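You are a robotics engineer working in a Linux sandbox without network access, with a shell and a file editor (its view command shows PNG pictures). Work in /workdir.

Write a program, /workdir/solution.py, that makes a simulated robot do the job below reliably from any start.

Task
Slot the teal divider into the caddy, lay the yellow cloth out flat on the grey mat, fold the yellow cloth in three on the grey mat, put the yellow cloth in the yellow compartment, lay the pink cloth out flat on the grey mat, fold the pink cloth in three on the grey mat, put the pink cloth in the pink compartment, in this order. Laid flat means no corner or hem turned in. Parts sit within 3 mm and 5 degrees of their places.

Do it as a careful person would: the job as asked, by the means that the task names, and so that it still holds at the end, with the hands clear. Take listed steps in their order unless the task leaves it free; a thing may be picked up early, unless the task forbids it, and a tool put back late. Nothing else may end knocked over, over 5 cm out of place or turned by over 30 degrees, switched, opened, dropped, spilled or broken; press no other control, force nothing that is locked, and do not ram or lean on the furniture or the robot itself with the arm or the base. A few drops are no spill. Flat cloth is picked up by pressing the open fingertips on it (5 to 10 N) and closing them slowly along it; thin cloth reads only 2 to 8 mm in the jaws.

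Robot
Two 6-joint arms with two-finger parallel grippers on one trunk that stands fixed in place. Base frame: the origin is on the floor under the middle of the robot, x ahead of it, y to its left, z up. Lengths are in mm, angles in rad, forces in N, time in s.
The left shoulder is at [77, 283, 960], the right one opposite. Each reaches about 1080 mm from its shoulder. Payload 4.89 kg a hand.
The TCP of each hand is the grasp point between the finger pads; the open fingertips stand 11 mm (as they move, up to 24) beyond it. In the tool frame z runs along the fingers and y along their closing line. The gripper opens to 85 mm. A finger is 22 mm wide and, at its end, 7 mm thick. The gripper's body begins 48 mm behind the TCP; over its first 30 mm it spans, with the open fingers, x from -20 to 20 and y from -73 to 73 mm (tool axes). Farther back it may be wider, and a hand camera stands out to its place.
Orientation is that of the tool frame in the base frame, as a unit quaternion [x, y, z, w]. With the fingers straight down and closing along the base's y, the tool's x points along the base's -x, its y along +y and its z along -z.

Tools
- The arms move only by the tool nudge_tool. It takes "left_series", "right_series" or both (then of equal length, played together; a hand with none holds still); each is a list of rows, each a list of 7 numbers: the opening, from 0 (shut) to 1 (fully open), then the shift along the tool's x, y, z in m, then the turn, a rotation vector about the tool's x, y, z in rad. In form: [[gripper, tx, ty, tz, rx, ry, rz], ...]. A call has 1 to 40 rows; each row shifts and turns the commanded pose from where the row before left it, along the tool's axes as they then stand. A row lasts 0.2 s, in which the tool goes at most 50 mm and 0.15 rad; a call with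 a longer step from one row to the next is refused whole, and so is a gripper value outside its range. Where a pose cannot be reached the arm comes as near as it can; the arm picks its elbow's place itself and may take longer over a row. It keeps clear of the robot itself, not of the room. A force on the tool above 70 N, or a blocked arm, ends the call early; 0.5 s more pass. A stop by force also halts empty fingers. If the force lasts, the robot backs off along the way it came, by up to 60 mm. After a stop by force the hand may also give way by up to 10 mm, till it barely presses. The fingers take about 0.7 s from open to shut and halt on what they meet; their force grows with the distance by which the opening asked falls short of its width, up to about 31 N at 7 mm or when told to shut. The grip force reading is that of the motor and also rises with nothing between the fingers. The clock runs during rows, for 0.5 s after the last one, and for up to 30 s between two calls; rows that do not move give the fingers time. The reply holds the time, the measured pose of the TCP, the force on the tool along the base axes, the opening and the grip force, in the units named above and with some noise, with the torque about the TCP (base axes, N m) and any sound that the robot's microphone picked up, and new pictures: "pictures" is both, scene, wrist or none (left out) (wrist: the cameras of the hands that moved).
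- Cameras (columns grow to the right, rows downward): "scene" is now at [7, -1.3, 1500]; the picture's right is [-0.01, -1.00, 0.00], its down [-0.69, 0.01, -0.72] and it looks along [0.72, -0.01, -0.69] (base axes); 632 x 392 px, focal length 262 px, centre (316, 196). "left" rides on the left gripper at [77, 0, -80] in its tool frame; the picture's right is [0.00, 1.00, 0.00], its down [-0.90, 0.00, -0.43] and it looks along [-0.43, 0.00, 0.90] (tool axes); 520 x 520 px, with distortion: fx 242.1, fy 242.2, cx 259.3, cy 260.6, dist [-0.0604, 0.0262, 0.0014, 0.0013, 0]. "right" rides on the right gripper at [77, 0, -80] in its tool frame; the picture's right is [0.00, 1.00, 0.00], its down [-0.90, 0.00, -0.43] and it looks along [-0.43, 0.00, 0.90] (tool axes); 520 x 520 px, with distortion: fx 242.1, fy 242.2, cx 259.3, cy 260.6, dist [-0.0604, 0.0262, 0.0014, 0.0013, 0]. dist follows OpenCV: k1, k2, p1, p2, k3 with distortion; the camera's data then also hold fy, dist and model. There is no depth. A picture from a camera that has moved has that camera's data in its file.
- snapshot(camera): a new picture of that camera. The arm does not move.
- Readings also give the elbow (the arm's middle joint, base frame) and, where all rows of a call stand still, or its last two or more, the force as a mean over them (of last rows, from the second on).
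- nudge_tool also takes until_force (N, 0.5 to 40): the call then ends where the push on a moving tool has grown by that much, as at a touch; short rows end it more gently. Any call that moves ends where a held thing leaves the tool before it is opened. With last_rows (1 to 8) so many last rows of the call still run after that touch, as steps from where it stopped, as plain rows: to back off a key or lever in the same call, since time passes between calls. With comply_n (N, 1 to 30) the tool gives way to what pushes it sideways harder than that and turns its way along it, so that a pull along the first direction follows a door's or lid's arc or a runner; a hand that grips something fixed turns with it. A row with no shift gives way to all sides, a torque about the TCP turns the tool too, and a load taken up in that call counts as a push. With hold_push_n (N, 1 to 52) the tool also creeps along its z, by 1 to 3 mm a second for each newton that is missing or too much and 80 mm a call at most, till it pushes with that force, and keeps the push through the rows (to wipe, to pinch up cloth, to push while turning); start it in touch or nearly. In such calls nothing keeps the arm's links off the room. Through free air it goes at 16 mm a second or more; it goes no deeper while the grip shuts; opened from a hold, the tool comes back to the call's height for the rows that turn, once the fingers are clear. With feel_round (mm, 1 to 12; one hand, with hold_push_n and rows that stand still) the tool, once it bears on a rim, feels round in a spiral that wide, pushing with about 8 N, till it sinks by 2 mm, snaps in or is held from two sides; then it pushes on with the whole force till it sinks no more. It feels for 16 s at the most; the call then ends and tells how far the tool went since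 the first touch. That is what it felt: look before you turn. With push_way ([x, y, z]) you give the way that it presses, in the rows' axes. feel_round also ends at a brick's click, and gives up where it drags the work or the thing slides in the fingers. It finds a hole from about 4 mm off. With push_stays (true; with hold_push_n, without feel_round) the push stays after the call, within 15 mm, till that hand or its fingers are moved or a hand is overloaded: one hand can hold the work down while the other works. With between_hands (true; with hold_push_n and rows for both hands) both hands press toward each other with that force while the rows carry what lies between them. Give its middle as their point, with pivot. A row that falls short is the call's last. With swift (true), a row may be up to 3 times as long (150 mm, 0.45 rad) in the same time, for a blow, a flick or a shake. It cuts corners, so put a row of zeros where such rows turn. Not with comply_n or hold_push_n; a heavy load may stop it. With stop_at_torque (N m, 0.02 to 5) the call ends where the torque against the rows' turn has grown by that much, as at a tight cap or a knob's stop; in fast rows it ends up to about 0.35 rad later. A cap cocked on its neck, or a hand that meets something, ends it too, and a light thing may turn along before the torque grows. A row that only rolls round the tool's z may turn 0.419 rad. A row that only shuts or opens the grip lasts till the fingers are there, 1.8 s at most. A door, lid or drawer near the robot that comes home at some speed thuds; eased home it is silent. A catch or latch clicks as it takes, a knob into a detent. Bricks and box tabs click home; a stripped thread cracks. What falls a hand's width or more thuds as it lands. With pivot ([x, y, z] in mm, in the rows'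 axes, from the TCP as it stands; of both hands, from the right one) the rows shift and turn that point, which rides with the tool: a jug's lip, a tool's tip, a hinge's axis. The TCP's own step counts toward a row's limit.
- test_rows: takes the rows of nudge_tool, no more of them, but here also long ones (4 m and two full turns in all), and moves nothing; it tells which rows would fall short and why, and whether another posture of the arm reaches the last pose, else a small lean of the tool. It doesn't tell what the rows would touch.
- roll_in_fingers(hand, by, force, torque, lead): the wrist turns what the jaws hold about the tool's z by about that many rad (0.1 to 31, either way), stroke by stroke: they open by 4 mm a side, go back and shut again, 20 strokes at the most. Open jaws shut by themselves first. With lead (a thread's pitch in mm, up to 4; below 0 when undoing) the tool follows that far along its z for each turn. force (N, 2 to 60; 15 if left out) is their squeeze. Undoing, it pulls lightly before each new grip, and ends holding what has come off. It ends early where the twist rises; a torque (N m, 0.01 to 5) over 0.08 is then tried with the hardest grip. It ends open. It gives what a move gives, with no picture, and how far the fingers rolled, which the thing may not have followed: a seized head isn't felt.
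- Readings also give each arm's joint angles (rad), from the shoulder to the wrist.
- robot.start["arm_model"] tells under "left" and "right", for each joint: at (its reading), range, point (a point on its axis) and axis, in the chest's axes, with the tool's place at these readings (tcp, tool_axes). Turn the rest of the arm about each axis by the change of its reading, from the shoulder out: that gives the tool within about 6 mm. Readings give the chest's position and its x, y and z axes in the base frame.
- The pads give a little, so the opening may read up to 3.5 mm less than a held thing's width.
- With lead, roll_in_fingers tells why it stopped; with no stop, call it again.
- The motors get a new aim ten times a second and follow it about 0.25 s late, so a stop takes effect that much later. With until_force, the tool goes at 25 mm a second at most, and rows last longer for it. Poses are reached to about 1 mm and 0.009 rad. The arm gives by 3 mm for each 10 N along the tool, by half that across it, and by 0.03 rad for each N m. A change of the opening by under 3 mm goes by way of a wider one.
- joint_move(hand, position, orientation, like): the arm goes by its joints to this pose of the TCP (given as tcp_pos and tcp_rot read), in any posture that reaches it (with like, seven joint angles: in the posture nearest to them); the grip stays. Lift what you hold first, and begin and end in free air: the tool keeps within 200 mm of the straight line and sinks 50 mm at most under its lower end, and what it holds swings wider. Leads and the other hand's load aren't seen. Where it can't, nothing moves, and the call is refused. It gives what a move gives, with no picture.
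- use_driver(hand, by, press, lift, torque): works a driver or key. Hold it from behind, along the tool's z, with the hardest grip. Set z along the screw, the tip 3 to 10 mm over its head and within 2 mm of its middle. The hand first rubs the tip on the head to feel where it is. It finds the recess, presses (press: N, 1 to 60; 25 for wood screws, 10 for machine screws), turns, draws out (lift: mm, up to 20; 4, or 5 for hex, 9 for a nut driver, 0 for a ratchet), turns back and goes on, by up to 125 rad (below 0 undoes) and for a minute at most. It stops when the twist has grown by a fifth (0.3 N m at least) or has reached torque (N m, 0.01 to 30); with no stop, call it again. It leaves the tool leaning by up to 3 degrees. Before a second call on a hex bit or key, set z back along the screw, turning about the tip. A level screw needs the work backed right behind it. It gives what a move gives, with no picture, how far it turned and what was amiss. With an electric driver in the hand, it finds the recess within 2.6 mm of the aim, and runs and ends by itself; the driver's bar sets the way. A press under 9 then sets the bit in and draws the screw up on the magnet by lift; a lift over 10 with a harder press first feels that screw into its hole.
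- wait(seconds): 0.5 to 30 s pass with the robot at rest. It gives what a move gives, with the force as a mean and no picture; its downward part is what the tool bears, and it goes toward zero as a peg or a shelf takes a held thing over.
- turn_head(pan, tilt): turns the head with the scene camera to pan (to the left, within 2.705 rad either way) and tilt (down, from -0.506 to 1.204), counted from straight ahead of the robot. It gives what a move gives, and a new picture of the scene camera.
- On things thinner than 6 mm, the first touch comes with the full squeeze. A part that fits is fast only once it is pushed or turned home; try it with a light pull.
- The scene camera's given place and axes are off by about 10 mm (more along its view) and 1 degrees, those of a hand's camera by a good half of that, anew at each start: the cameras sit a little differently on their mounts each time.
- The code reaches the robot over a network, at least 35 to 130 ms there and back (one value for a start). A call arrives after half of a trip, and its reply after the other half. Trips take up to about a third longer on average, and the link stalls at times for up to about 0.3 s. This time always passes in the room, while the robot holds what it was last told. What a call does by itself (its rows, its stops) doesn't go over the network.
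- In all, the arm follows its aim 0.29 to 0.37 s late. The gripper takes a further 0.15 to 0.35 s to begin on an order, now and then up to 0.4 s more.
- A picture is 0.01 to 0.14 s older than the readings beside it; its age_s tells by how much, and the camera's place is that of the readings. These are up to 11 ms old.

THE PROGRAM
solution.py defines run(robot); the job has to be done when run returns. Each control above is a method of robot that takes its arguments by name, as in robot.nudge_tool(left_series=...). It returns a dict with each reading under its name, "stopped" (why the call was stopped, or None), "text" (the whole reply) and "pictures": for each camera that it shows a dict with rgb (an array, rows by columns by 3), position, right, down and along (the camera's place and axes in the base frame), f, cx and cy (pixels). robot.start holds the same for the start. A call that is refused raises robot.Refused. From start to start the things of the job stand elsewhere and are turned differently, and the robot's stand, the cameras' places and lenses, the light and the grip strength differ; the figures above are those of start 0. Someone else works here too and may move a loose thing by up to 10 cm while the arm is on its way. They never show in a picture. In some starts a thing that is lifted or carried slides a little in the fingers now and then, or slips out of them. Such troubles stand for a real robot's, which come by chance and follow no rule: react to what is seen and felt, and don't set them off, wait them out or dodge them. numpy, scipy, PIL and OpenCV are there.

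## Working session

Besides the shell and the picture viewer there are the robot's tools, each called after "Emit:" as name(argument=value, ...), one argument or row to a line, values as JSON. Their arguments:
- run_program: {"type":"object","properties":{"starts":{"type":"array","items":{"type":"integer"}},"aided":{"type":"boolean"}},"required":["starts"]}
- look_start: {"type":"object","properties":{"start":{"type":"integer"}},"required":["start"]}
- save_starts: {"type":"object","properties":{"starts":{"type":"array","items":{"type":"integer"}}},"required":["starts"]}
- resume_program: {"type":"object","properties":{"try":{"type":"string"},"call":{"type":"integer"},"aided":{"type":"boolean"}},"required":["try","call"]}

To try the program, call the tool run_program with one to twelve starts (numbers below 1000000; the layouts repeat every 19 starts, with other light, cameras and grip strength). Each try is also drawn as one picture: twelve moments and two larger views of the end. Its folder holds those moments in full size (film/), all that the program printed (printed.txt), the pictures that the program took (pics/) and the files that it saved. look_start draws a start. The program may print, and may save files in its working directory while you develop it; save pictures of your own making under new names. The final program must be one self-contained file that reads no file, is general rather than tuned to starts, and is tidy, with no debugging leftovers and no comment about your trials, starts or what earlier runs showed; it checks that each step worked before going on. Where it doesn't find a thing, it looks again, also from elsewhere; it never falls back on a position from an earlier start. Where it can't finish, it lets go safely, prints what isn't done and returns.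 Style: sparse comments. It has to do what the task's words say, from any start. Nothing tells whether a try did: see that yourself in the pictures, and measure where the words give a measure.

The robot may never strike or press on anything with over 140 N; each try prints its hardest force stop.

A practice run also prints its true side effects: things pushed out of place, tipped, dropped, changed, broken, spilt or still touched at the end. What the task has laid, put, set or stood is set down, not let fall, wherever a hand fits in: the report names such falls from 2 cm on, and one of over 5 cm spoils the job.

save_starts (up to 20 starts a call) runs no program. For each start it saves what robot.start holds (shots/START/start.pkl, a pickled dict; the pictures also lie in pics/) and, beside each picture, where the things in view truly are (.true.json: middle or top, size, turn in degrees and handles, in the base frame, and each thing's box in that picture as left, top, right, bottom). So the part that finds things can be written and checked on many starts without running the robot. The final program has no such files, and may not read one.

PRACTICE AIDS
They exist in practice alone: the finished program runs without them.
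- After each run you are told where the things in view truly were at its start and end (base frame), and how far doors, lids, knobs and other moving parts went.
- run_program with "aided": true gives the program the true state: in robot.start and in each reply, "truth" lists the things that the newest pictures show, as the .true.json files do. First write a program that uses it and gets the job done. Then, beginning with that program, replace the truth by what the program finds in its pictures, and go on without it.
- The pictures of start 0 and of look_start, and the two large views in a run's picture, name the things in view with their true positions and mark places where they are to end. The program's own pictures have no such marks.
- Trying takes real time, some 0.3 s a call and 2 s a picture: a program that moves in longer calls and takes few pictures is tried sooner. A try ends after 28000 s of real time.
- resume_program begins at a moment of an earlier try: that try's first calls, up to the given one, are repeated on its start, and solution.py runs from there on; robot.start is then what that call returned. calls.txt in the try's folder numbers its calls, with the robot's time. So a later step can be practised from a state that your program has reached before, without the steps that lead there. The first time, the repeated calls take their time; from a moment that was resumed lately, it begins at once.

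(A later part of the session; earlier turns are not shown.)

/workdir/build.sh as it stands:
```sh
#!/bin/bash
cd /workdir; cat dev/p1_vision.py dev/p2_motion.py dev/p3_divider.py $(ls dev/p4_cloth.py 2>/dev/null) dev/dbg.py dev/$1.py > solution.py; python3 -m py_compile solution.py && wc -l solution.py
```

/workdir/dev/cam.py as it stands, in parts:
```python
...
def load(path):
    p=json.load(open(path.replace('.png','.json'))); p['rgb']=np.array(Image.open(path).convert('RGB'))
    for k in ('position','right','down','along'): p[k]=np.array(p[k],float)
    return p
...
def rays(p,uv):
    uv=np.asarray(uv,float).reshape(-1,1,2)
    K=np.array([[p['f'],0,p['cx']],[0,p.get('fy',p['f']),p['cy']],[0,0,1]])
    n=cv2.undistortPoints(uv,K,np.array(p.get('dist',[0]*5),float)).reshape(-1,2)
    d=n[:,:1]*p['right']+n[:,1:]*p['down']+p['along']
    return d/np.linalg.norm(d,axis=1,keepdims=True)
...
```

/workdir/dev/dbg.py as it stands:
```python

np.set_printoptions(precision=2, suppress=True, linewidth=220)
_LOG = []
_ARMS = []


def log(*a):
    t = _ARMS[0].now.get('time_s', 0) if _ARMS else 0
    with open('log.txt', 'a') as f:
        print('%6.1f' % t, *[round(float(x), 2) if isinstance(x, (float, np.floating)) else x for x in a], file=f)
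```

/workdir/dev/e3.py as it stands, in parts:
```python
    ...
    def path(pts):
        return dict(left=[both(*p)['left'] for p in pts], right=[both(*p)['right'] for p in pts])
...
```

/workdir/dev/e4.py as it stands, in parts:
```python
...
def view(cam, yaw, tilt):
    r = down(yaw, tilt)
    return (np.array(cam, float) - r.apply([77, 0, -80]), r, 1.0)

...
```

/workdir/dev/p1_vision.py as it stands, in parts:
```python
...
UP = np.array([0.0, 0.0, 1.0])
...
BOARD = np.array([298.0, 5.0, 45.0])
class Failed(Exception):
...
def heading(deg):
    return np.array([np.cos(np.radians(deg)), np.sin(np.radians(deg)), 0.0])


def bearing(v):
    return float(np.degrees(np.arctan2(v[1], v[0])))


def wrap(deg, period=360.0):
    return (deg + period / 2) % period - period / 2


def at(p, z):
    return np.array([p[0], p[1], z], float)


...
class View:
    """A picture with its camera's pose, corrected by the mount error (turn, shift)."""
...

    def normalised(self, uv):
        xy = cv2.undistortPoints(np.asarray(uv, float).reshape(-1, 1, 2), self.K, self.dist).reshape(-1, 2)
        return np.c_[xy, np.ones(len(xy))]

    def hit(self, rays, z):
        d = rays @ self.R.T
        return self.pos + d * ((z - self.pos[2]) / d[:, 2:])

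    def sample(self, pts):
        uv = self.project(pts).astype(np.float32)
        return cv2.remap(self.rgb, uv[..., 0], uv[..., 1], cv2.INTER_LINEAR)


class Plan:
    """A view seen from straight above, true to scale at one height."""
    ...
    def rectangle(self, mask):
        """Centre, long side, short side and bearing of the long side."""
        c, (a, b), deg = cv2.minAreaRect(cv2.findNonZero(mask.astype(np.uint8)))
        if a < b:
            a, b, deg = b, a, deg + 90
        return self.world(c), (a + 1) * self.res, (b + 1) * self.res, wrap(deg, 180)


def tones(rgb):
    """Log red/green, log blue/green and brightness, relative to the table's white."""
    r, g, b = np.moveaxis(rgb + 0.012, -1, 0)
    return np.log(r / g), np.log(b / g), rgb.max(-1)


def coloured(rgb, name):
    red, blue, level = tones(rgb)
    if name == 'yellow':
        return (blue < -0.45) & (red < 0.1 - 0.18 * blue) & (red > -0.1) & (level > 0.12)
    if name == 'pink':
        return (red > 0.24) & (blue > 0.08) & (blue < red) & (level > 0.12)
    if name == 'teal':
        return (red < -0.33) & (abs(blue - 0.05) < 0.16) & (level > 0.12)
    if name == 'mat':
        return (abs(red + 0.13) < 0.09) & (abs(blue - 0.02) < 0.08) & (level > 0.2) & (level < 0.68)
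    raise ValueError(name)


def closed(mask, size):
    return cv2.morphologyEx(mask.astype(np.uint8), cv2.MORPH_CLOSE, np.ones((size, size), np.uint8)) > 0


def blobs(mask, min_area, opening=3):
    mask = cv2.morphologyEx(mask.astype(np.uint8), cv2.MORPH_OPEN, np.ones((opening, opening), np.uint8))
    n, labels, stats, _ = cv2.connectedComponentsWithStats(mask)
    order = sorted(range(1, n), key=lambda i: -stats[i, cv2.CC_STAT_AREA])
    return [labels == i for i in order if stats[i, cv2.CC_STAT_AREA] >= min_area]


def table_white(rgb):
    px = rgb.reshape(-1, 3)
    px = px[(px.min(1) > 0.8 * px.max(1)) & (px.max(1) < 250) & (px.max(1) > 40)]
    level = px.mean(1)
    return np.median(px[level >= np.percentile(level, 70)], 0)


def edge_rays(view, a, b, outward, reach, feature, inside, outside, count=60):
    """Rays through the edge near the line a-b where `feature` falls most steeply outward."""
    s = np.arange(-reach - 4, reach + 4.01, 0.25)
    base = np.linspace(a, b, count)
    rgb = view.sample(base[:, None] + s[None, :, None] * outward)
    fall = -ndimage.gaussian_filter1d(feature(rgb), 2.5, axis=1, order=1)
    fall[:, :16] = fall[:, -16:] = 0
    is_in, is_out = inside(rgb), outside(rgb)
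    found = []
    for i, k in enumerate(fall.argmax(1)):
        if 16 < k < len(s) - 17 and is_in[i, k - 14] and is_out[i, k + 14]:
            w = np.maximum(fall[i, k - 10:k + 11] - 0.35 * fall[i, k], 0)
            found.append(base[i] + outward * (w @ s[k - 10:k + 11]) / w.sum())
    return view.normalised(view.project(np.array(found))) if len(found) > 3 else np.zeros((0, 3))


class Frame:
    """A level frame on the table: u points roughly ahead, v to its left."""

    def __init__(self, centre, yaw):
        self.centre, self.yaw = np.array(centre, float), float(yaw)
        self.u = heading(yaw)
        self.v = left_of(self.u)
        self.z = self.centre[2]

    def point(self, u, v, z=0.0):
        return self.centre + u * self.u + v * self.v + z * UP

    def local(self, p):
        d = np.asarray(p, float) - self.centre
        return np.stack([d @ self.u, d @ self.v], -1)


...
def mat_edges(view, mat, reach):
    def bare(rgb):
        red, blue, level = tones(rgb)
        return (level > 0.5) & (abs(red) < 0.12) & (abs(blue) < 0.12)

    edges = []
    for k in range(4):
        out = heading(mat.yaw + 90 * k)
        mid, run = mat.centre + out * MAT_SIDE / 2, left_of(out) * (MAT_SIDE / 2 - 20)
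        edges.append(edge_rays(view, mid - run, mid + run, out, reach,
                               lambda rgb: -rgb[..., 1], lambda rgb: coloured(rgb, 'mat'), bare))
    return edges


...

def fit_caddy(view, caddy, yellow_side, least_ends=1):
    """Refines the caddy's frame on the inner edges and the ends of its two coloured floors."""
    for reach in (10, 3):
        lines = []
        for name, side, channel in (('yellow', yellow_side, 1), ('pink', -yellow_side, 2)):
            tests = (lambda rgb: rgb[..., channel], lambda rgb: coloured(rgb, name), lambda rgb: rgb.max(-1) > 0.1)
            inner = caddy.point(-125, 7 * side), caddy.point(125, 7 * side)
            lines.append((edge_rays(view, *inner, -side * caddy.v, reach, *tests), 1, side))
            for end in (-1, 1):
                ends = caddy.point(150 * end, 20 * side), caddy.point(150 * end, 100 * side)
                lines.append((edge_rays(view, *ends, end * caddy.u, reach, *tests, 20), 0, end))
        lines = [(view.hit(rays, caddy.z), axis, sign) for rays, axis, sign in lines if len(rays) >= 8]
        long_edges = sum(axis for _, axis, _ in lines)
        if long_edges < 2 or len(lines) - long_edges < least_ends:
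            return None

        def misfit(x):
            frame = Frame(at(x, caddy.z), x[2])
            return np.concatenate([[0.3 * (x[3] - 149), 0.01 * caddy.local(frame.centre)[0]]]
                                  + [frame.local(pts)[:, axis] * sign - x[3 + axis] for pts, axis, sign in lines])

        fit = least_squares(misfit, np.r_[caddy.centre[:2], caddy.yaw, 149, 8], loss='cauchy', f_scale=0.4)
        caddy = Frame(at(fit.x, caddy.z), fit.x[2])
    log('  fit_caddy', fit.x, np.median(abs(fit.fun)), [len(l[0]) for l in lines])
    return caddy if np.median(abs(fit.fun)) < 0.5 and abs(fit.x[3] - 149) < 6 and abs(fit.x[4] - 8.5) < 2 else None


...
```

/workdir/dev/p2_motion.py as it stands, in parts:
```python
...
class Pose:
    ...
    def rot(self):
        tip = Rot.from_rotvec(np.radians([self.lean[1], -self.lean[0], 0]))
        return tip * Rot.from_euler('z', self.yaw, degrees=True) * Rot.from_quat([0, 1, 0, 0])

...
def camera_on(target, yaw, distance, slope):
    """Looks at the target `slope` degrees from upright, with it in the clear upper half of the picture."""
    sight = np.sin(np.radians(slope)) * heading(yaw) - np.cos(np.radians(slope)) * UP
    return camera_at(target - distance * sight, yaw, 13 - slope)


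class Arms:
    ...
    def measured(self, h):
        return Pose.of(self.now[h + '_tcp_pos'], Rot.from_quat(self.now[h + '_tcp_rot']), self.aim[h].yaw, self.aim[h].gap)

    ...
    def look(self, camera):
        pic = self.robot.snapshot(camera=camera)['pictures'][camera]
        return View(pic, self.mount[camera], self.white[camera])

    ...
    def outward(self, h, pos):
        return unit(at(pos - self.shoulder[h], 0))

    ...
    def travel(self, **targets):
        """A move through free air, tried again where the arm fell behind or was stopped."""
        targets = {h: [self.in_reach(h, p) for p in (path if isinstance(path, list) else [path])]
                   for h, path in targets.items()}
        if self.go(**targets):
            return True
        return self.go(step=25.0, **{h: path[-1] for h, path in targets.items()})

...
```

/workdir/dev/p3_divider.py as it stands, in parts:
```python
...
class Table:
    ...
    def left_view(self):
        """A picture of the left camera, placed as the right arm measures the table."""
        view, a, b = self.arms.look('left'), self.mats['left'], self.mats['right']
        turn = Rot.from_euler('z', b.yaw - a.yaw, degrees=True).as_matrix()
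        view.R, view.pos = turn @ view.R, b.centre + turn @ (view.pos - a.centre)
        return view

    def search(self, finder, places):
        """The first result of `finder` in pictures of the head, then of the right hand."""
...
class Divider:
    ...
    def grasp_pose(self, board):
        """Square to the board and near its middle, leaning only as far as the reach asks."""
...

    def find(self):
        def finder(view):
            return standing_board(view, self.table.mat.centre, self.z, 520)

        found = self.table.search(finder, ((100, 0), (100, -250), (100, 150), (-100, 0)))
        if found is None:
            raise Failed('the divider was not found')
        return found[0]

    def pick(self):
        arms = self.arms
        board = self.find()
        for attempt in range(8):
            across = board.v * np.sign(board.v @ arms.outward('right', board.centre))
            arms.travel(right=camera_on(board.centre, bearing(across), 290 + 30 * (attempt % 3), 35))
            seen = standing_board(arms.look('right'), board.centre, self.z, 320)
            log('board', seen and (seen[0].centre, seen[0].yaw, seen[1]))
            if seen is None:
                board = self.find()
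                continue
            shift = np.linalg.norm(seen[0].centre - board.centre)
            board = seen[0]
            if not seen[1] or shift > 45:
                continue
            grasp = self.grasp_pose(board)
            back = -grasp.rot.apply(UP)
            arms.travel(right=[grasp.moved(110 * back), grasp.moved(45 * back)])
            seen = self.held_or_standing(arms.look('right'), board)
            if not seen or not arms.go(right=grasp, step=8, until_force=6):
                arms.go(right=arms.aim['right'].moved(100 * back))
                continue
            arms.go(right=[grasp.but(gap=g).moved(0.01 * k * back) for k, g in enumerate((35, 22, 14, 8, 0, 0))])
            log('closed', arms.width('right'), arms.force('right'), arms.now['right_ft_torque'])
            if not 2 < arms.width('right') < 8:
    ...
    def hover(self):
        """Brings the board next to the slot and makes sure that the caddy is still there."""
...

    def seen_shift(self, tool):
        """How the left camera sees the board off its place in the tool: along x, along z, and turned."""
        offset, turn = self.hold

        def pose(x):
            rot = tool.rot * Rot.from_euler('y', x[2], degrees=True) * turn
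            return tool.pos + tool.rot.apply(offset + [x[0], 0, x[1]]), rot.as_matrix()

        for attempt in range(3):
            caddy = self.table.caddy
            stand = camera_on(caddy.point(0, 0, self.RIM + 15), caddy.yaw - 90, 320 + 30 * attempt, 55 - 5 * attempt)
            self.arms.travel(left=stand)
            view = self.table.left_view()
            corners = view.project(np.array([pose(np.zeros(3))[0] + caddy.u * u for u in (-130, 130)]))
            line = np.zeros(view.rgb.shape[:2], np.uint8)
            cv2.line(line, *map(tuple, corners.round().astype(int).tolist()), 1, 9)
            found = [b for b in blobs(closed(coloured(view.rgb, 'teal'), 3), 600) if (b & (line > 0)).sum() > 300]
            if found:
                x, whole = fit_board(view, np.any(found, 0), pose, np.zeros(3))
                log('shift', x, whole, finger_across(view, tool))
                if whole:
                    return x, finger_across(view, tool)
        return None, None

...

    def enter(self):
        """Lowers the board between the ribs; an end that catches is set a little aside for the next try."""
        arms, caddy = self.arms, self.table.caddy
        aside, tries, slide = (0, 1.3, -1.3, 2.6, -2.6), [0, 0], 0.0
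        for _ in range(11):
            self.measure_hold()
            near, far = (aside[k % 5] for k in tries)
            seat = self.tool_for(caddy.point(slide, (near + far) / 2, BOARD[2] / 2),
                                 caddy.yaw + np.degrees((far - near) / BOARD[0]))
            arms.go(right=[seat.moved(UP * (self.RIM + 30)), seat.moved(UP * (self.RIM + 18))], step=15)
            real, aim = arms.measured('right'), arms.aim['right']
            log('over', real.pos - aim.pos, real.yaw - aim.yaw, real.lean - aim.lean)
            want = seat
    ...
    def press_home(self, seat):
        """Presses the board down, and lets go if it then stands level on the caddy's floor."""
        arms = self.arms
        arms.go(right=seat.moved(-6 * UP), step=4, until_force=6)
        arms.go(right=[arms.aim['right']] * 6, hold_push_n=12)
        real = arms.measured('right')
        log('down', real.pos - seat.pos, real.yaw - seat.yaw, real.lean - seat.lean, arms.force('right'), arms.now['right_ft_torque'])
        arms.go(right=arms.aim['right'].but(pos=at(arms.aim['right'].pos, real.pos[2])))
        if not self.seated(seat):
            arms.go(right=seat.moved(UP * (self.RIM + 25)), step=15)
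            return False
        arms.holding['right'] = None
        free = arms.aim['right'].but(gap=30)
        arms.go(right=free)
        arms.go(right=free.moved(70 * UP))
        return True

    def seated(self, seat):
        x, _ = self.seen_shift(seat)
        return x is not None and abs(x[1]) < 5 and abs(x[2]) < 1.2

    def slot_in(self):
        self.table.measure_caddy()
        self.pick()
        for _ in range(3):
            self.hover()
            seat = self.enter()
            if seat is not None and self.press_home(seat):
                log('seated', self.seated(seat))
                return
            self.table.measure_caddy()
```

```bash
cd /workdir && R=runs/009_start && for s in 0 2 4 6 12; do ls $R$s/pics | grep png | tail -n +17 | head -12 | tr '\n' ' '; echo; done; python3 - <<'EOF'
from PIL import Image
import glob
R='runs/009_start'
fs=[]
for s,k in ((0,0),(0,1),(2,0),(6,0),(12,0)):
    l=[f for f in sorted(glob.glob(R+f'{s}/pics/*_left.png')) if int(f.split('/')[-1][:3])>40]
    fs.append(l[k])
fs.append([f for f in sorted(glob.glob(R+'4/pics/*_right.png')) if int(f.split('/')[-1][:3])>36][0])
W=Image.new('RGB',(1440,1200))
for i,f in enumerate(fs):
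    im=Image.open(f).convert('RGB').crop((80,130,440,330)).resize((720,400),Image.LANCZOS)
    W.paste(im,((i%2)*720,(i//2)*400))
W.save('v/a.png'); print(fs)
EOF
```

```text
032_right.png 035_scene.png 036_scene.png 038_right.png 041_right.png 049_right.png 051_left.png 054_left.png 056_left.png 064_left.png 074_left.png 076_left.png 
032_right.png 035_scene.png 036_scene.png 038_right.png 041_right.png 049_right.png 051_left.png 060_left.png 068_left.png 076_left.png 084_left.png 092_left.png 
032_right.png 035_scene.png 036_scene.png 038_right.png 040_right.png 043_right.png 045_right.png 047_right.png 049_right.png 052_right.png 054_right.png 
033_right.png 035_scene.png 036_scene.png 038_right.png 041_right.png 049_right.png 051_left.png 053_left.png 056_left.png 064_left.png 072_left.png 074_left.png 
032_right.png 035_scene.png 036_scene.png 038_right.png 041_right.png 049_right.png 051_left.png 053_left.png 056_left.png 064_left.png 066_left.png 068_left.png 
['runs/009_start0/pics/051_left.png', 'runs/009_start0/pics/054_left.png', 'runs/009_start2/pics/051_left.png', 'runs/009_start6/pics/051_left.png', 'runs/009_start12/pics/051_left.png', 'runs/009_start4/pics/038_right.png']
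```

View /workdir/v/a.png

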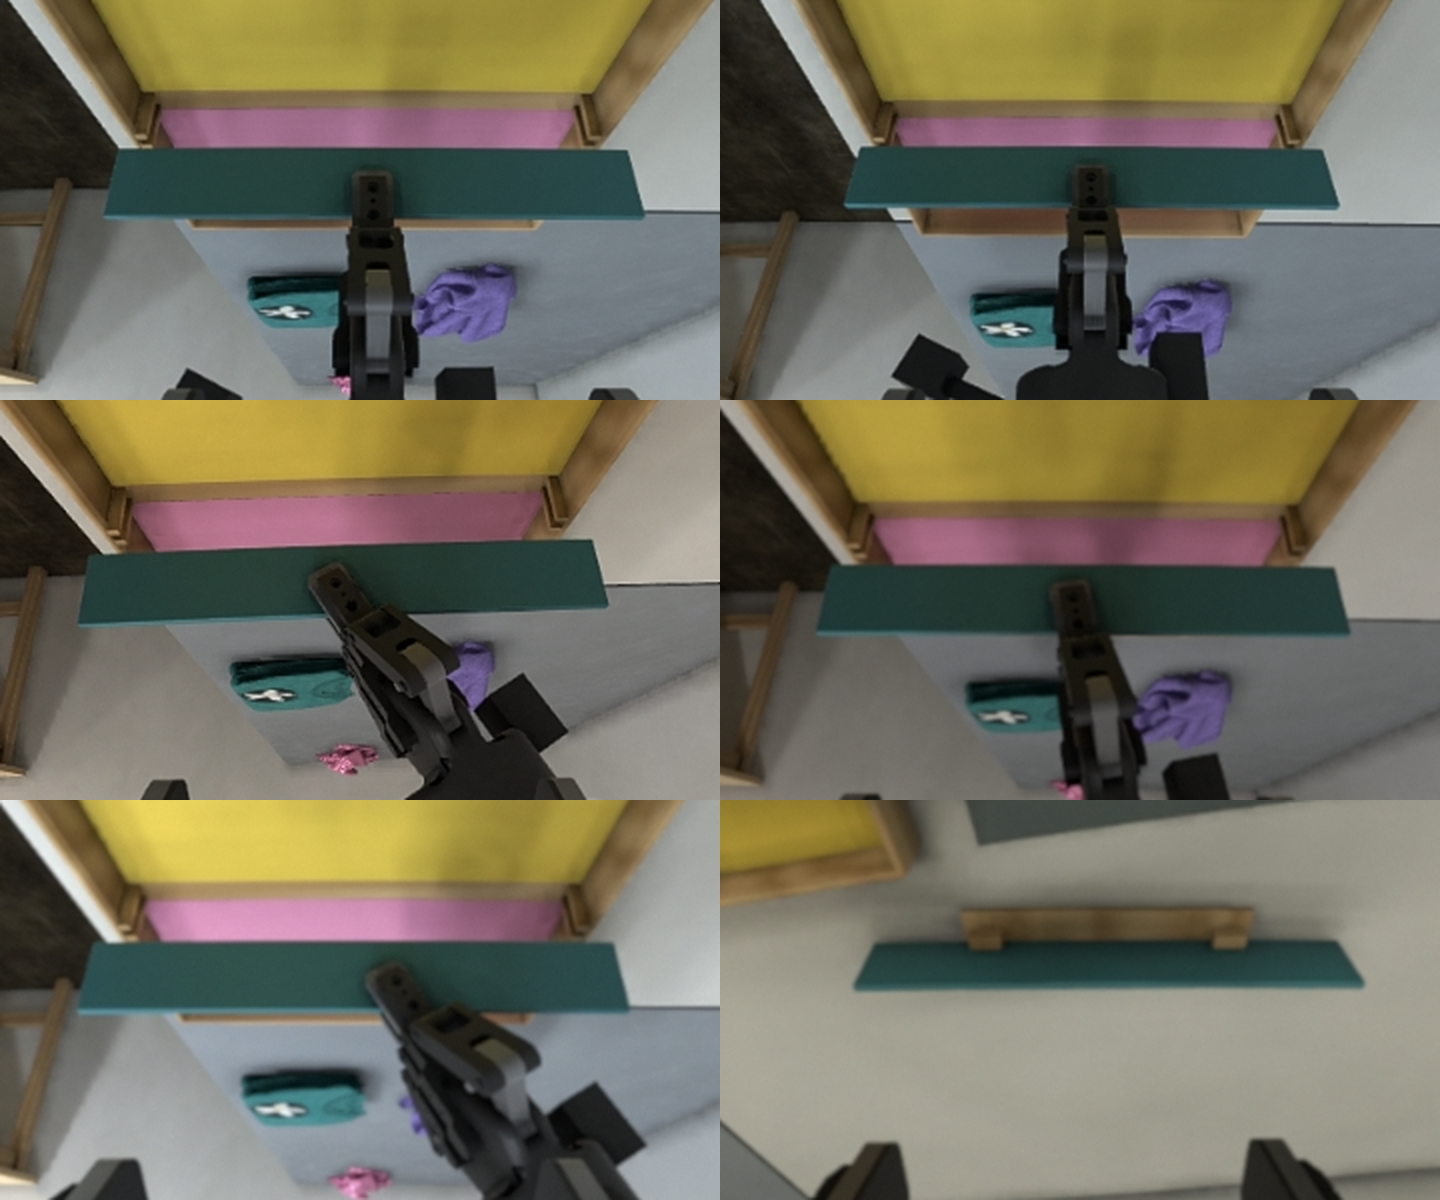

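```bash
cd /workdir && python3 - <<'EOF'
p=open('dev/p1_vision.py').read()
a=p.index("def edge_rays("); b=p.index("class Frame:")
p=p[:a]+'''def edge_points(view, a, b, outward, reach, feature, inside, outside, count=60):
    """Points of the edge near the line a-b, where `feature` falls most steeply outward."""
    s = np.arange(-reach - 4, reach + 4.01, 0.25)
    base = np.linspace(a, b, count)
    rgb = view.sample(base[:, None] + s[None, :, None] * outward)
    fall = -ndimage.gaussian_filter1d(feature(rgb), 2.5, axis=1, order=1)
    fall[:, :16] = fall[:, -16:] = 0
    is_in, is_out = inside(rgb), outside(rgb)
    found = []
    for i, k in enumerate(fall.argmax(1)):
        if 16 < k < len(s) - 17 and is_in[i, k - 14] and is_out[i, k + 14]:
            w = np.maximum(fall[i, k - 10:k + 11] - 0.35 * fall[i, k], 0)
            found.append(base[i] + outward * (w @ s[k - 10:k + 11]) / w.sum())
    return np.array(found).reshape(-1, 3)


'''+p[b:]
p=p.replace('''    def normalised(self, uv):
        xy = cv2.undistortPoints(np.asarray(uv, float).reshape(-1, 1, 2), self.K, self.dist).reshape(-1, 2)
        return np.c_[xy, np.ones(len(xy))]
''','''    def rays(self, pts):
        return (np.asarray(pts, float) - self.pos) @ self.R
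''')
p=p.replace('''        edges.append(edge_rays(view, mid - run, mid + run, out, reach,
                               lambda rgb: -rgb[..., 1], lambda rgb: coloured(rgb, 'mat'), bare))''',
'''        edges.append(view.rays(edge_points(view, mid - run, mid + run, out, reach,
                                           lambda rgb: -rgb[..., 1], lambda rgb: coloured(rgb, 'mat'), bare)))''')
a=p.index("def fit_caddy(")
p=p[:a]+'''def floor_edges(view, caddy, name, side, reach):
    """Points of a compartment floor's inner edge, near end and far end."""
    channel = 1 if name == 'yellow' else 2
    tests = (lambda rgb: rgb[..., channel], lambda rgb: coloured(rgb, name), lambda rgb: rgb.max(-1) > 0.1)
    inner = edge_points(view, caddy.point(-125, 7 * side), caddy.point(125, 7 * side), -side * caddy.v, reach, *tests)
    return [inner] + [edge_points(view, caddy.point(150 * end, 20 * side), caddy.point(150 * end, 100 * side),
                                  end * caddy.u, reach, *tests, 20) for end in (-1, 1)]


def fit_caddy(view, caddy, yellow_side, least_ends=1):
    """Refines the caddy's frame on the inner edges and the ends of its two coloured floors."""
    for reach in (10, 3):
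        lines = [(pts, axis, sign) for name, side in (('yellow', yellow_side), ('pink', -yellow_side))
                 for pts, axis, sign in zip(floor_edges(view, caddy, name, side, reach), (1, 0, 0), (side, -1, 1))
                 if len(pts) >= 8]
        long_edges = sum(axis for _, axis, _ in lines)
        if long_edges < 2 or len(lines) - long_edges < least_ends:
            return None

        def misfit(x):
            frame = Frame(at(x, caddy.z), x[2])
            return np.concatenate([[0.3 * (x[3] - 149), 0.01 * caddy.local(frame.centre)[0]]]
                                  + [frame.local(pts)[:, axis] * sign - x[3 + axis] for pts, axis, sign in lines])

        fit = least_squares(misfit, np.r_[caddy.centre[:2], caddy.yaw, 149, 8], loss='cauchy', f_scale=0.4)
        caddy = Frame(at(fit.x, caddy.z), fit.x[2])
    log('  fit_caddy', fit.x, np.median(abs(fit.fun)), [len(l[0]) for l in lines])
    return caddy if np.median(abs(fit.fun)) < 0.5 and abs(fit.x[3] - 149) < 6 and abs(fit.x[4] - 8.5) < 2 else None


def rough_board(view, near, z, radius):
    plan = Plan(view, near, radius, z, 1.5)
    for blob in blobs(closed(coloured(plan.rgb, 'teal'), 25), 300, 2):
        centre, long, short, yaw = plan.rectangle(blob)
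        if 220 < long < 380 and short < 0.4 * long:
            return Frame(centre, yaw)
    return None


def board_ends(view, centre, along, up):
    """The ends of the board's middle line, taken to lie in the plane given by a point and two axes."""
    s, t = np.meshgrid(np.arange(-220.0, 220), np.arange(-70.0, 70))
    rgb = view.sample(centre + s[..., None] * along + t[..., None] * up)
    for blob in blobs(closed(coloured(rgb, 'teal'), 5), 6000):
        (s0, t0), (long, short), deg = cv2.minAreaRect(np.c_[s[blob], t[blob]].astype(np.float32))
        if long < short:
            long, short, deg = short, long, deg + 90
        if abs(long - BOARD[0]) < 30 and short < 85:
            break
    else:
        return None
    cos, sin, _ = heading(wrap(deg, 180))
    centre, along, up = centre + s0 * along + t0 * up, cos * along + sin * up, cos * up - sin * along
    colour = np.median(rgb[blob], 0)
    tests = (lambda px: -np.linalg.norm(px - colour, axis=-1), lambda px: coloured(px, 'teal'), lambda px: ~coloured(px, 'teal'))
    ends, rims = [], []
    for sign in (-1, 1):
        end, rim = centre + sign * along * long / 2, centre + sign * up * short / 2
        ends.append((edge_points(view, end - 12 * up, end + 12 * up, sign * along, 8, *tests, 12) - centre) @ along)
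        rims.append([(edge_points(view, rim + k * 85 * along, rim + k * 135 * along, sign * up, 8, *tests, 12) - centre) @ up
                     for k in (-1, 1)])
    if min(map(len, ends + rims[0] + rims[1])) < 4:
        return None
    s = np.array([np.median(e) for e in ends])
    t = np.interp([0, 1], [0, 1], [(np.median(low) + np.median(high)) / 2 for low, high in zip(*rims)])
    t = t.mean() + (t[1] - t[0]) * s / 220
    return centre + s[:, None] * along + t[:, None] * up


def standing_board(view, board):
    """Refines the frame of the upright board, seen from its side."""
    for _ in range(2):
        ends = board_ends(view, board.centre, board.u, UP)
        if ends is None:
            return None
        a, b = view.hit(view.rays(ends), board.z)
        board = Frame((a + b) / 2, bearing(b - a))
    log('  standing', board.centre, board.yaw, np.linalg.norm(b - a))
    return board if abs(np.linalg.norm(b - a) - BOARD[0]) < 12 else None
'''
p=p.replace("t = np.interp([0, 1], [0, 1], [(np.median(low) + np.median(high)) / 2 for low, high in zip(*rims)])","t = np.array([(np.median(low) + np.median(high)) / 2 for low, high in zip(*rims)])")
open('dev/p1_vision.py','w').write(p)
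EOF
cat > dev/off.py <<'EOF'
import sys,re,glob,json
sys.path.insert(0,'/workdir/dev')
import cam, numpy as np
np.set_printoptions(precision=2, suppress=True, linewidth=220)
exec(open('/workdir/dev/p1_vision.py').read())
exec(open('/workdir/dev/p2_motion.py').read())
def log(*a): print(*[round(float(x),2) if isinstance(x,(float,np.floating)) else x for x in a])
def calib(run):
    out={}
    for l in open(run+'/log.txt'):
        if ' calib ' in l:
            n=[float(x) for x in re.findall(r'-?\d+\.?\d*',l)][1:]
            h='left' if 'left' in l else 'right'
            mat=Frame(n[6:9],n[9])
            f=[f for f in sorted(glob.glob(run+f'/pics/*_{h}.png'))][1]
            w=table_white(Plan(View(cam.load(f)),mat.centre,220,mat.z,3.0).rgb)
            out[h]=(np.r_[np.radians(n[:3]),n[3:6]],w,mat)
    return out
def views(run,h,after=0,c=None):
    c=c or calib(run)
    for f in sorted(glob.glob(run+f'/pics/*_{h}.png')):
        if int(f.split('/')[-1][:3])>after: yield f,View(cam.load(f),c[h][0],c[h][1])
EOF
cat > dev/t2.py <<'EOF'
exec(open('/workdir/dev/off.py').read())
truth={0:(1021,-112,765,-350),2:(1006,-160,765,-450),4:(845,-176,615,-400),6:(908,-57,665,-350),12:(958,84,715,-250)}
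for s,t in truth.items():
    run=f'runs/009_start{s}'; c=calib(run); print('==',s,t)
    f,v=next(views(run,'right',36,c))
    b=rough_board(v,np.array([t[0],t[1],0]),c['right'][2].z+26.5,320); standing_board(v,b)
    caddy=Frame((t[2],t[3],c['left'][2].z+3),0)
    for k,(f,v) in enumerate(views(run,'left',45,c)):
        if k>2: break
        e=board_ends(v,caddy.point(0,25,85),caddy.u,UP)
        ed=floor_edges(v,caddy,'yellow',1,8)
        ends=[np.median(caddy.local(p)[:,0]) for p in ed[1:]]
        print(f[-12:], None if e is None else (e.mean(0)-caddy.centre, round(np.linalg.norm(e[1]-e[0]),1), round(e[1,2]-e[0,2],2)), [len(p) for p in ed], np.mean(ends).round(2), np.diff(ends), None if e is None else (e.mean(0)[0]-caddy.centre[0]-np.mean(ends)).round(2))
EOF
python3 dev/t2.py
```

```text
== 0 (1021, -112, 765, -350)
  standing [1022.61 -113.54  766.18] -68.43 300.58
051_left.png (array([ 2.55, 25.  , 81.36]), np.float64(298.6), np.float64(0.18)) [60, 19, 20] 0.01 [299.39] 2.54
054_left.png (array([ 2.39, 25.  , 81.46]), np.float64(298.9), np.float64(0.84)) [60, 20, 20] 0.04 [298.78] 2.36
056_left.png (array([ 2.38, 25.  , 82.34]), np.float64(298.6), np.float64(0.91)) [60, 20, 20] 0.13 [298.71] 2.24
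== 2 (1006, -160, 765, -450)
  standing [1007.46 -161.34  765.78] 88.75 301.79
051_left.png None [60, 20, 20] 1.33 [298.42] None
060_left.png None [60, 20, 20] 0.81 [298.79] None
068_left.png None [60, 20, 20] 0.8 [298.88] None
== 4 (845, -176, 615, -400)
== 6 (908, -57, 665, -350)
051_left.png None [60, 19, 19] -0.01 [298.23] None
053_left.png None [60, 20, 20] -0.37 [297.28] None
056_left.png None [60, 20, 20] -0.92 [297.05] None
== 12 (958, 84, 715, -250)
  standing [957.02  83.19 767.27] -84.3 300.86
051_left.png None [60, 20, 20] 0.14 [298.29] None
053_left.png None [60, 20, 20] -0.35 [298.26] None
056_left.png None [60, 20, 20] -0.13 [297.9] None
```

```bash
cd /workdir && cat > dev/t3.py <<'EOF'
exec(open('/workdir/dev/off.py').read())
truth={0:(1021,-112,765,-350),2:(1006,-160,765,-450),6:(908,-57,665,-350),12:(958,84,715,-250)}
ims=[]
s_,t_=np.meshgrid(np.arange(-220.0,220),np.arange(-70.0,70))
def add(v,c,al):
    rgb=v.sample(c+s_[...,None]*al+t_[...,None]*UP)[::-1]
    m=coloured(rgb,'teal')
    ims.append(np.hstack([np.clip(rgb*200,0,255),np.repeat(m[...,None]*255,3,-1)]).astype(np.uint8))
    r,b,l=tones(rgb[70,80:360:35]); print(r,b,l)
for s,t in truth.items():
    run=f'runs/009_start{s}'; c=calib(run)
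    caddy=Frame((t[2],t[3],c['left'][2].z+3),0)
    f,v=next(views(run,'left',45,c)); add(v,caddy.point(0,25,85),caddy.u)
for s,p,y in ((4,(845,-176,767),82),(6,(908,-57,767),102)):
    run=f'runs/009_start{s}'; f,v=next(views(run,'right',36)); add(v,np.array(p),heading(y))
cv2.imwrite('v/a.png',np.vstack(ims)[...,::-1])
EOF
python3 dev/t3.py
```

```text
[-0.56 -0.53 -0.52 -0.5   0.09 -0.51 -0.5  -0.53] [-0.   -0.06 -0.05 -0.07 -0.27 -0.05 -0.01 -0.  ] [0.47 0.45 0.45 0.44 0.11 0.44 0.45 0.47]
[-0.53 -0.5  -0.51 -0.47  0.09 -0.48 -0.5  -0.52] [-0.01 -0.04 -0.08 -0.08 -0.23 -0.07 -0.06 -0.03] [0.38 0.38 0.39 0.39 0.18 0.34 0.35 0.38]
[-0.57 -0.54 -0.5  -0.47  0.16 -0.48 -0.52 -0.53] [ 0.02 -0.02 -0.07 -0.08 -0.32 -0.11 -0.04 -0.02] [0.38 0.38 0.38 0.36 0.11 0.32 0.37 0.38]
[-0.53 -0.48 -0.49 -0.48 -0.48 -0.41 -0.49 -0.49] [ 0.03 -0.03 -0.07 -0.07 -0.05 -0.13 -0.05 -0.04] [0.44 0.43 0.44 0.45 0.41 0.24 0.36 0.39]
[-0.52 -0.54 -0.58 -0.54 -0.57 -0.57 -0.52 -0.53] [0.04 0.06 0.05 0.05 0.05 0.03 0.06 0.06] [0.41 0.4  0.35 0.34 0.34 0.36 0.38 0.43]
[-0.51 -0.54 -0.58 -0.49 -0.51 -0.5  -0.49 -0.48] [0.06 0.06 0.03 0.04 0.04 0.05 0.04 0.06] [0.46 0.45 0.38 0.37 0.38 0.41 0.42 0.5 ]
```

View /workdir/v/a.png

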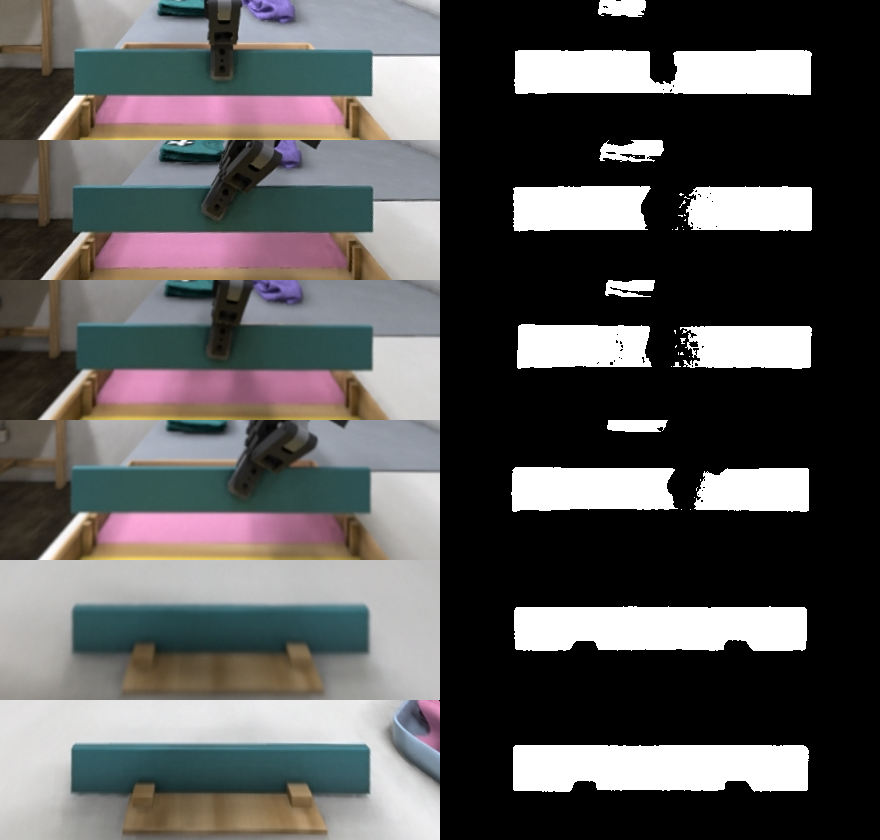

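```bash
cd /workdir && python3 - <<'EOF'
p=open('dev/p1_vision.py').read()
p=p.replace("(red < -0.33) & (abs(blue - 0.05) < 0.16) & (level > 0.12)","(red < -0.3) & (abs(blue) < 0.21) & (level > 0.12)")
p=p.replace("cv2.MORPH_CLOSE, np.ones((size, size), np.uint8)) > 0","cv2.MORPH_CLOSE, np.ones(np.broadcast_to(size, 2), np.uint8)) > 0")
p=p.replace("blobs(closed(coloured(rgb, 'teal'), 5), 6000)","blobs(closed(coloured(rgb, 'teal'), (3, 81)), 6000, 7)")
p=p.replace("""tests = (lambda px: -np.linalg.norm(px - colour, axis=-1), lambda px: coloured(px, 'teal'), lambda px: ~coloured(px, 'teal'))""",
"""tests = (lambda px: -np.linalg.norm(px - colour, axis=-1), lambda px: tones(px)[0] < -0.15, lambda px: tones(px)[0] > -0.35)""")
p=p.replace("rim + k * 85 * along, rim + k * 135 * along","rim + k * 100 * along, rim + k * 136 * along").replace("* s / 220","* s / 236")
p=p.replace("s, t = np.meshgrid(np.arange(-220.0, 220), np.arange(-70.0, 70))","s, t = np.meshgrid(np.arange(-260.0, 260), np.arange(-70.0, 70))")
open('dev/p1_vision.py','w').write(p)
EOF
python3 dev/t2.py | sed 's/np.float64//g'
```

```text
== 0 (1021, -112, 765, -350)
  standing [1022.62 -113.56  766.18] -68.43 300.61
051_left.png (array([ 2.53, 25.  , 81.36]), (298.6), (0.09)) [60, 19, 20] 0.01 [299.39] 2.53
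054_left.png (array([ 2.37, 25.  , 81.47]), (299.0), (0.77)) [60, 20, 20] 0.04 [298.78] 2.33
056_left.png (array([ 2.36, 25.  , 82.26]), (298.6), (0.89)) [60, 20, 20] 0.13 [298.71] 2.23
== 2 (1006, -160, 765, -450)
  standing [1007.43 -161.29  765.78] 88.72 301.72
051_left.png (array([ 2.47, 25.  , 84.87]), (300.1), (1.09)) [60, 20, 20] 1.33 [298.42] 1.15
060_left.png (array([ 2.41, 25.  , 90.28]), (272.9), (0.8)) [60, 20, 20] 0.81 [298.79] 1.6
068_left.png (array([ 2.4 , 25.  , 91.39]), (273.3), (-0.72)) [60, 20, 20] 0.8 [298.88] 1.6
== 4 (845, -176, 615, -400)
  standing [ 845.31 -175.55  766.18] 81.87 297.22
== 6 (908, -57, 665, -350)
051_left.png (array([ 4.19, 25.  , 86.5 ]), (295.7), (-0.48)) [60, 19, 19] -0.01 [298.23] 4.2
053_left.png (array([ 3.44, 25.  , 86.41]), (297.1), (-0.21)) [60, 20, 20] -0.37 [297.28] 3.82
056_left.png (array([ 3.1 , 25.  , 85.64]), (297.5), (0.83)) [60, 20, 20] -0.92 [297.05] 4.02
== 12 (958, 84, 715, -250)
  standing [957.09  83.26 767.27] -84.33 301.0
051_left.png (array([ 0.1 , 25.  , 83.89]), (300.0), (0.57)) [60, 20, 20] 0.14 [298.29] -0.04
053_left.png (array([-0.19, 25.  , 83.72]), (300.4), (0.39)) [60, 20, 20] -0.35 [298.26] 0.15
056_left.png (array([ 0.07, 25.  , 83.31]), (300.9), (1.01)) [60, 20, 20] -0.13 [297.9] 0.2
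```

```bash
cd /workdir && cat > dev/t3.py <<'EOF'
exec(open('/workdir/dev/off.py').read())
run='runs/009_start6'; f,v=next(views(run,'right',36))
b=rough_board(v,np.array([908,-57,0]),766.5,320); print(b.centre,b.yaw)
import types
old=edge_points
def edge_points(*a):
    r=old(*a); print(len(r),end=' '); return r
print(board_ends(v,b.centre,b.u,UP))
EOF
python3 dev/t3.py
```

```text
[911.85 -51.7  766.5 ] -78.08878517150879
12 0 10 12 12 12 None
```

```bash
cd /workdir && cat >> dev/t3.py <<'EOF'
def edge_points(view,a,b,outward,reach,feature,inside,outside,count):
    r=old(view,a,b,outward,reach,feature,inside,outside,count)
    if len(r)==0:
        s=np.arange(-12,12.1,1.5); rgb=view.sample(((a+b)/2+s[:,None]*outward)[None])
        print(a,b,outward); print(feature(rgb)); print(tones(rgb)[0])
    return r
board_ends(v,b.centre,b.u,UP)
EOF
python3 dev/t3.py
```

```text
[911.85 -51.7  766.5 ] -78.08878517150879
12 0 10 12 12 12 None
[891.83  43.22 737.5 ] [884.4   78.44 737.5 ] [-0. -0. -1.]
[[-0.05 -0.04 -0.02 -0.01 -0.02 -0.03 -0.04 -0.05 -0.09 -0.08 -0.19 -0.26 -0.42 -0.61 -0.64 -0.67 -0.69]]
[[-0.46 -0.45 -0.46 -0.46 -0.46 -0.46 -0.43 -0.4  -0.33 -0.21 -0.11 -0.04 -0.01 -0.    0.    0.01  0.01]]
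```

```bash
cd /workdir && python3 - <<'EOF'
p=open('dev/p1_vision.py').read()
p=p.replace("""tests = (lambda px: -np.linalg.norm(px - colour, axis=-1), lambda px: tones(px)[0] < -0.15, lambda px: tones(px)[0] > -0.35)""",
"""tests = (lambda px: -np.linalg.norm(px - colour, axis=-1), lambda px: px[..., 1] > 0.1, lambda px: tones(px)[0] > -0.35)""")
p=p.replace("(edge_points(view, rim + k * 100 * along, rim + k * 136 * along, sign * up, 8,","(edge_points(view, rim + k * 100 * along, rim + k * 136 * along, sign * up, 10,")
open('dev/p1_vision.py','w').write(p)

p=open('dev/p3_divider.py').read()
a=p.index("    def find(self):"); b=p.index("            grasp = self.grasp_pose(board)\n            back")
p=p[:a]+'''    def find(self):
        board = self.table.search(lambda view: rough_board(view, self.table.mat.centre, self.z, 520),
                                  ((100, 0), (100, -250), (100, 150), (-100, 0)))
        if board is None:
            raise Failed('the divider was not found')
        return board

    def pick(self):
        arms = self.arms
        board = self.find()
        for attempt in range(6):
            across = board.v * np.sign(board.v @ arms.outward('right', board.centre))
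            arms.travel(right=camera_on(board.centre, bearing(across), 290 + 30 * (attempt % 3), 38))
            view = arms.look('right')
            seen = rough_board(view, board.centre, self.z, 320)
            if seen is None:
                board = self.find()
                continue
            board, seen = seen, standing_board(view, seen)
            if seen is None:
                continue
            board = seen
'''+p[b:]
a=p.index("    def seen_shift(self, tool):"); b=p.index("    def enter(self):")
p=p[:a]+'''    def seen_board(self, centre):
        """The middle and the slope of the board over the slot, judged against the caddy by the left camera."""
        caddy, side = self.table.caddy, self.table.yellow_side
        for attempt in range(3):
            stand = camera_on(caddy.point(0, 0, self.RIM + 15), caddy.yaw - 90, 320 + 30 * attempt, 55 - 5 * attempt)
            if np.linalg.norm(self.arms.aim['left'].pos - stand.pos) > 1:
                self.arms.travel(left=stand)
            view = self.table.left_view()
            ends = board_ends(view, centre, caddy.u, UP)
            floor = floor_edges(view, caddy, 'yellow' if side > 0 else 'pink', 1, 8)[1:]
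            if ends is not None and min(map(len, floor)) > 4:
                error = np.mean([np.median(caddy.local(pts)[:, 0]) for pts in floor])
                log('seen', ends.mean(0) - centre, error, ends[1, 2] - ends[0, 2], np.linalg.norm(ends[1] - ends[0]))
                return ends.mean(0) - error * caddy.u, np.arcsin((ends[1, 2] - ends[0, 2]) / BOARD[0])
        return None

    def measure_hold(self):
        tool, (offset, turn) = self.arms.measured('right'), self.hold
        seen = self.seen_board(tool.pos + tool.rot.apply(offset))
        if seen is not None:
            along = (tool.rot * turn).apply([1, 0, 0])
            slope = seen[1] - np.arcsin(along[2] * np.sign(along @ self.table.caddy.u))
            turn = tool.rot.inv() * Rot.from_rotvec(-slope * self.table.caddy.v) * tool.rot * turn
            self.hold = tool.rot.inv().apply(seen[0] - tool.pos) * [1, 0, 1], turn

'''+p[b:]
p=p.replace("if not self.seated(seat):","if not self.seated():").replace("self.seated(seat))","self.seated())")
a=p.index("    def seated(self, seat):"); b=p.index("    def slot_in(self):")
p=p[:a]+'''    def seated(self):
        place = self.table.caddy.point(0, 0, BOARD[2] / 2)
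        seen = self.seen_board(place)
        return seen is not None and np.linalg.norm(seen[0] - place) < 7 and abs(seen[1]) < 0.025

'''+p[b:]
p=p.replace("for _ in range(11):","for _ in range(4):").replace("""        for _ in range(3):
            self.hover()""","""        for _ in range(1):
            self.hover()""")
open('dev/p3_divider.py','w').write(p)
EOF
python3 dev/t2.py | grep -A1 == | grep standing; ./build.sh e6
```

```text
  standing [1022.62 -113.56  766.18] -68.43 300.61
  standing [1007.43 -161.28  765.78] 88.73 301.73
  standing [ 845.31 -175.54  766.18] 81.87 297.21
  standing [907.92 -57.3  766.56] -77.82 298.17
  standing [957.09  83.26 767.27] -84.33 301.0
811 solution.py
```

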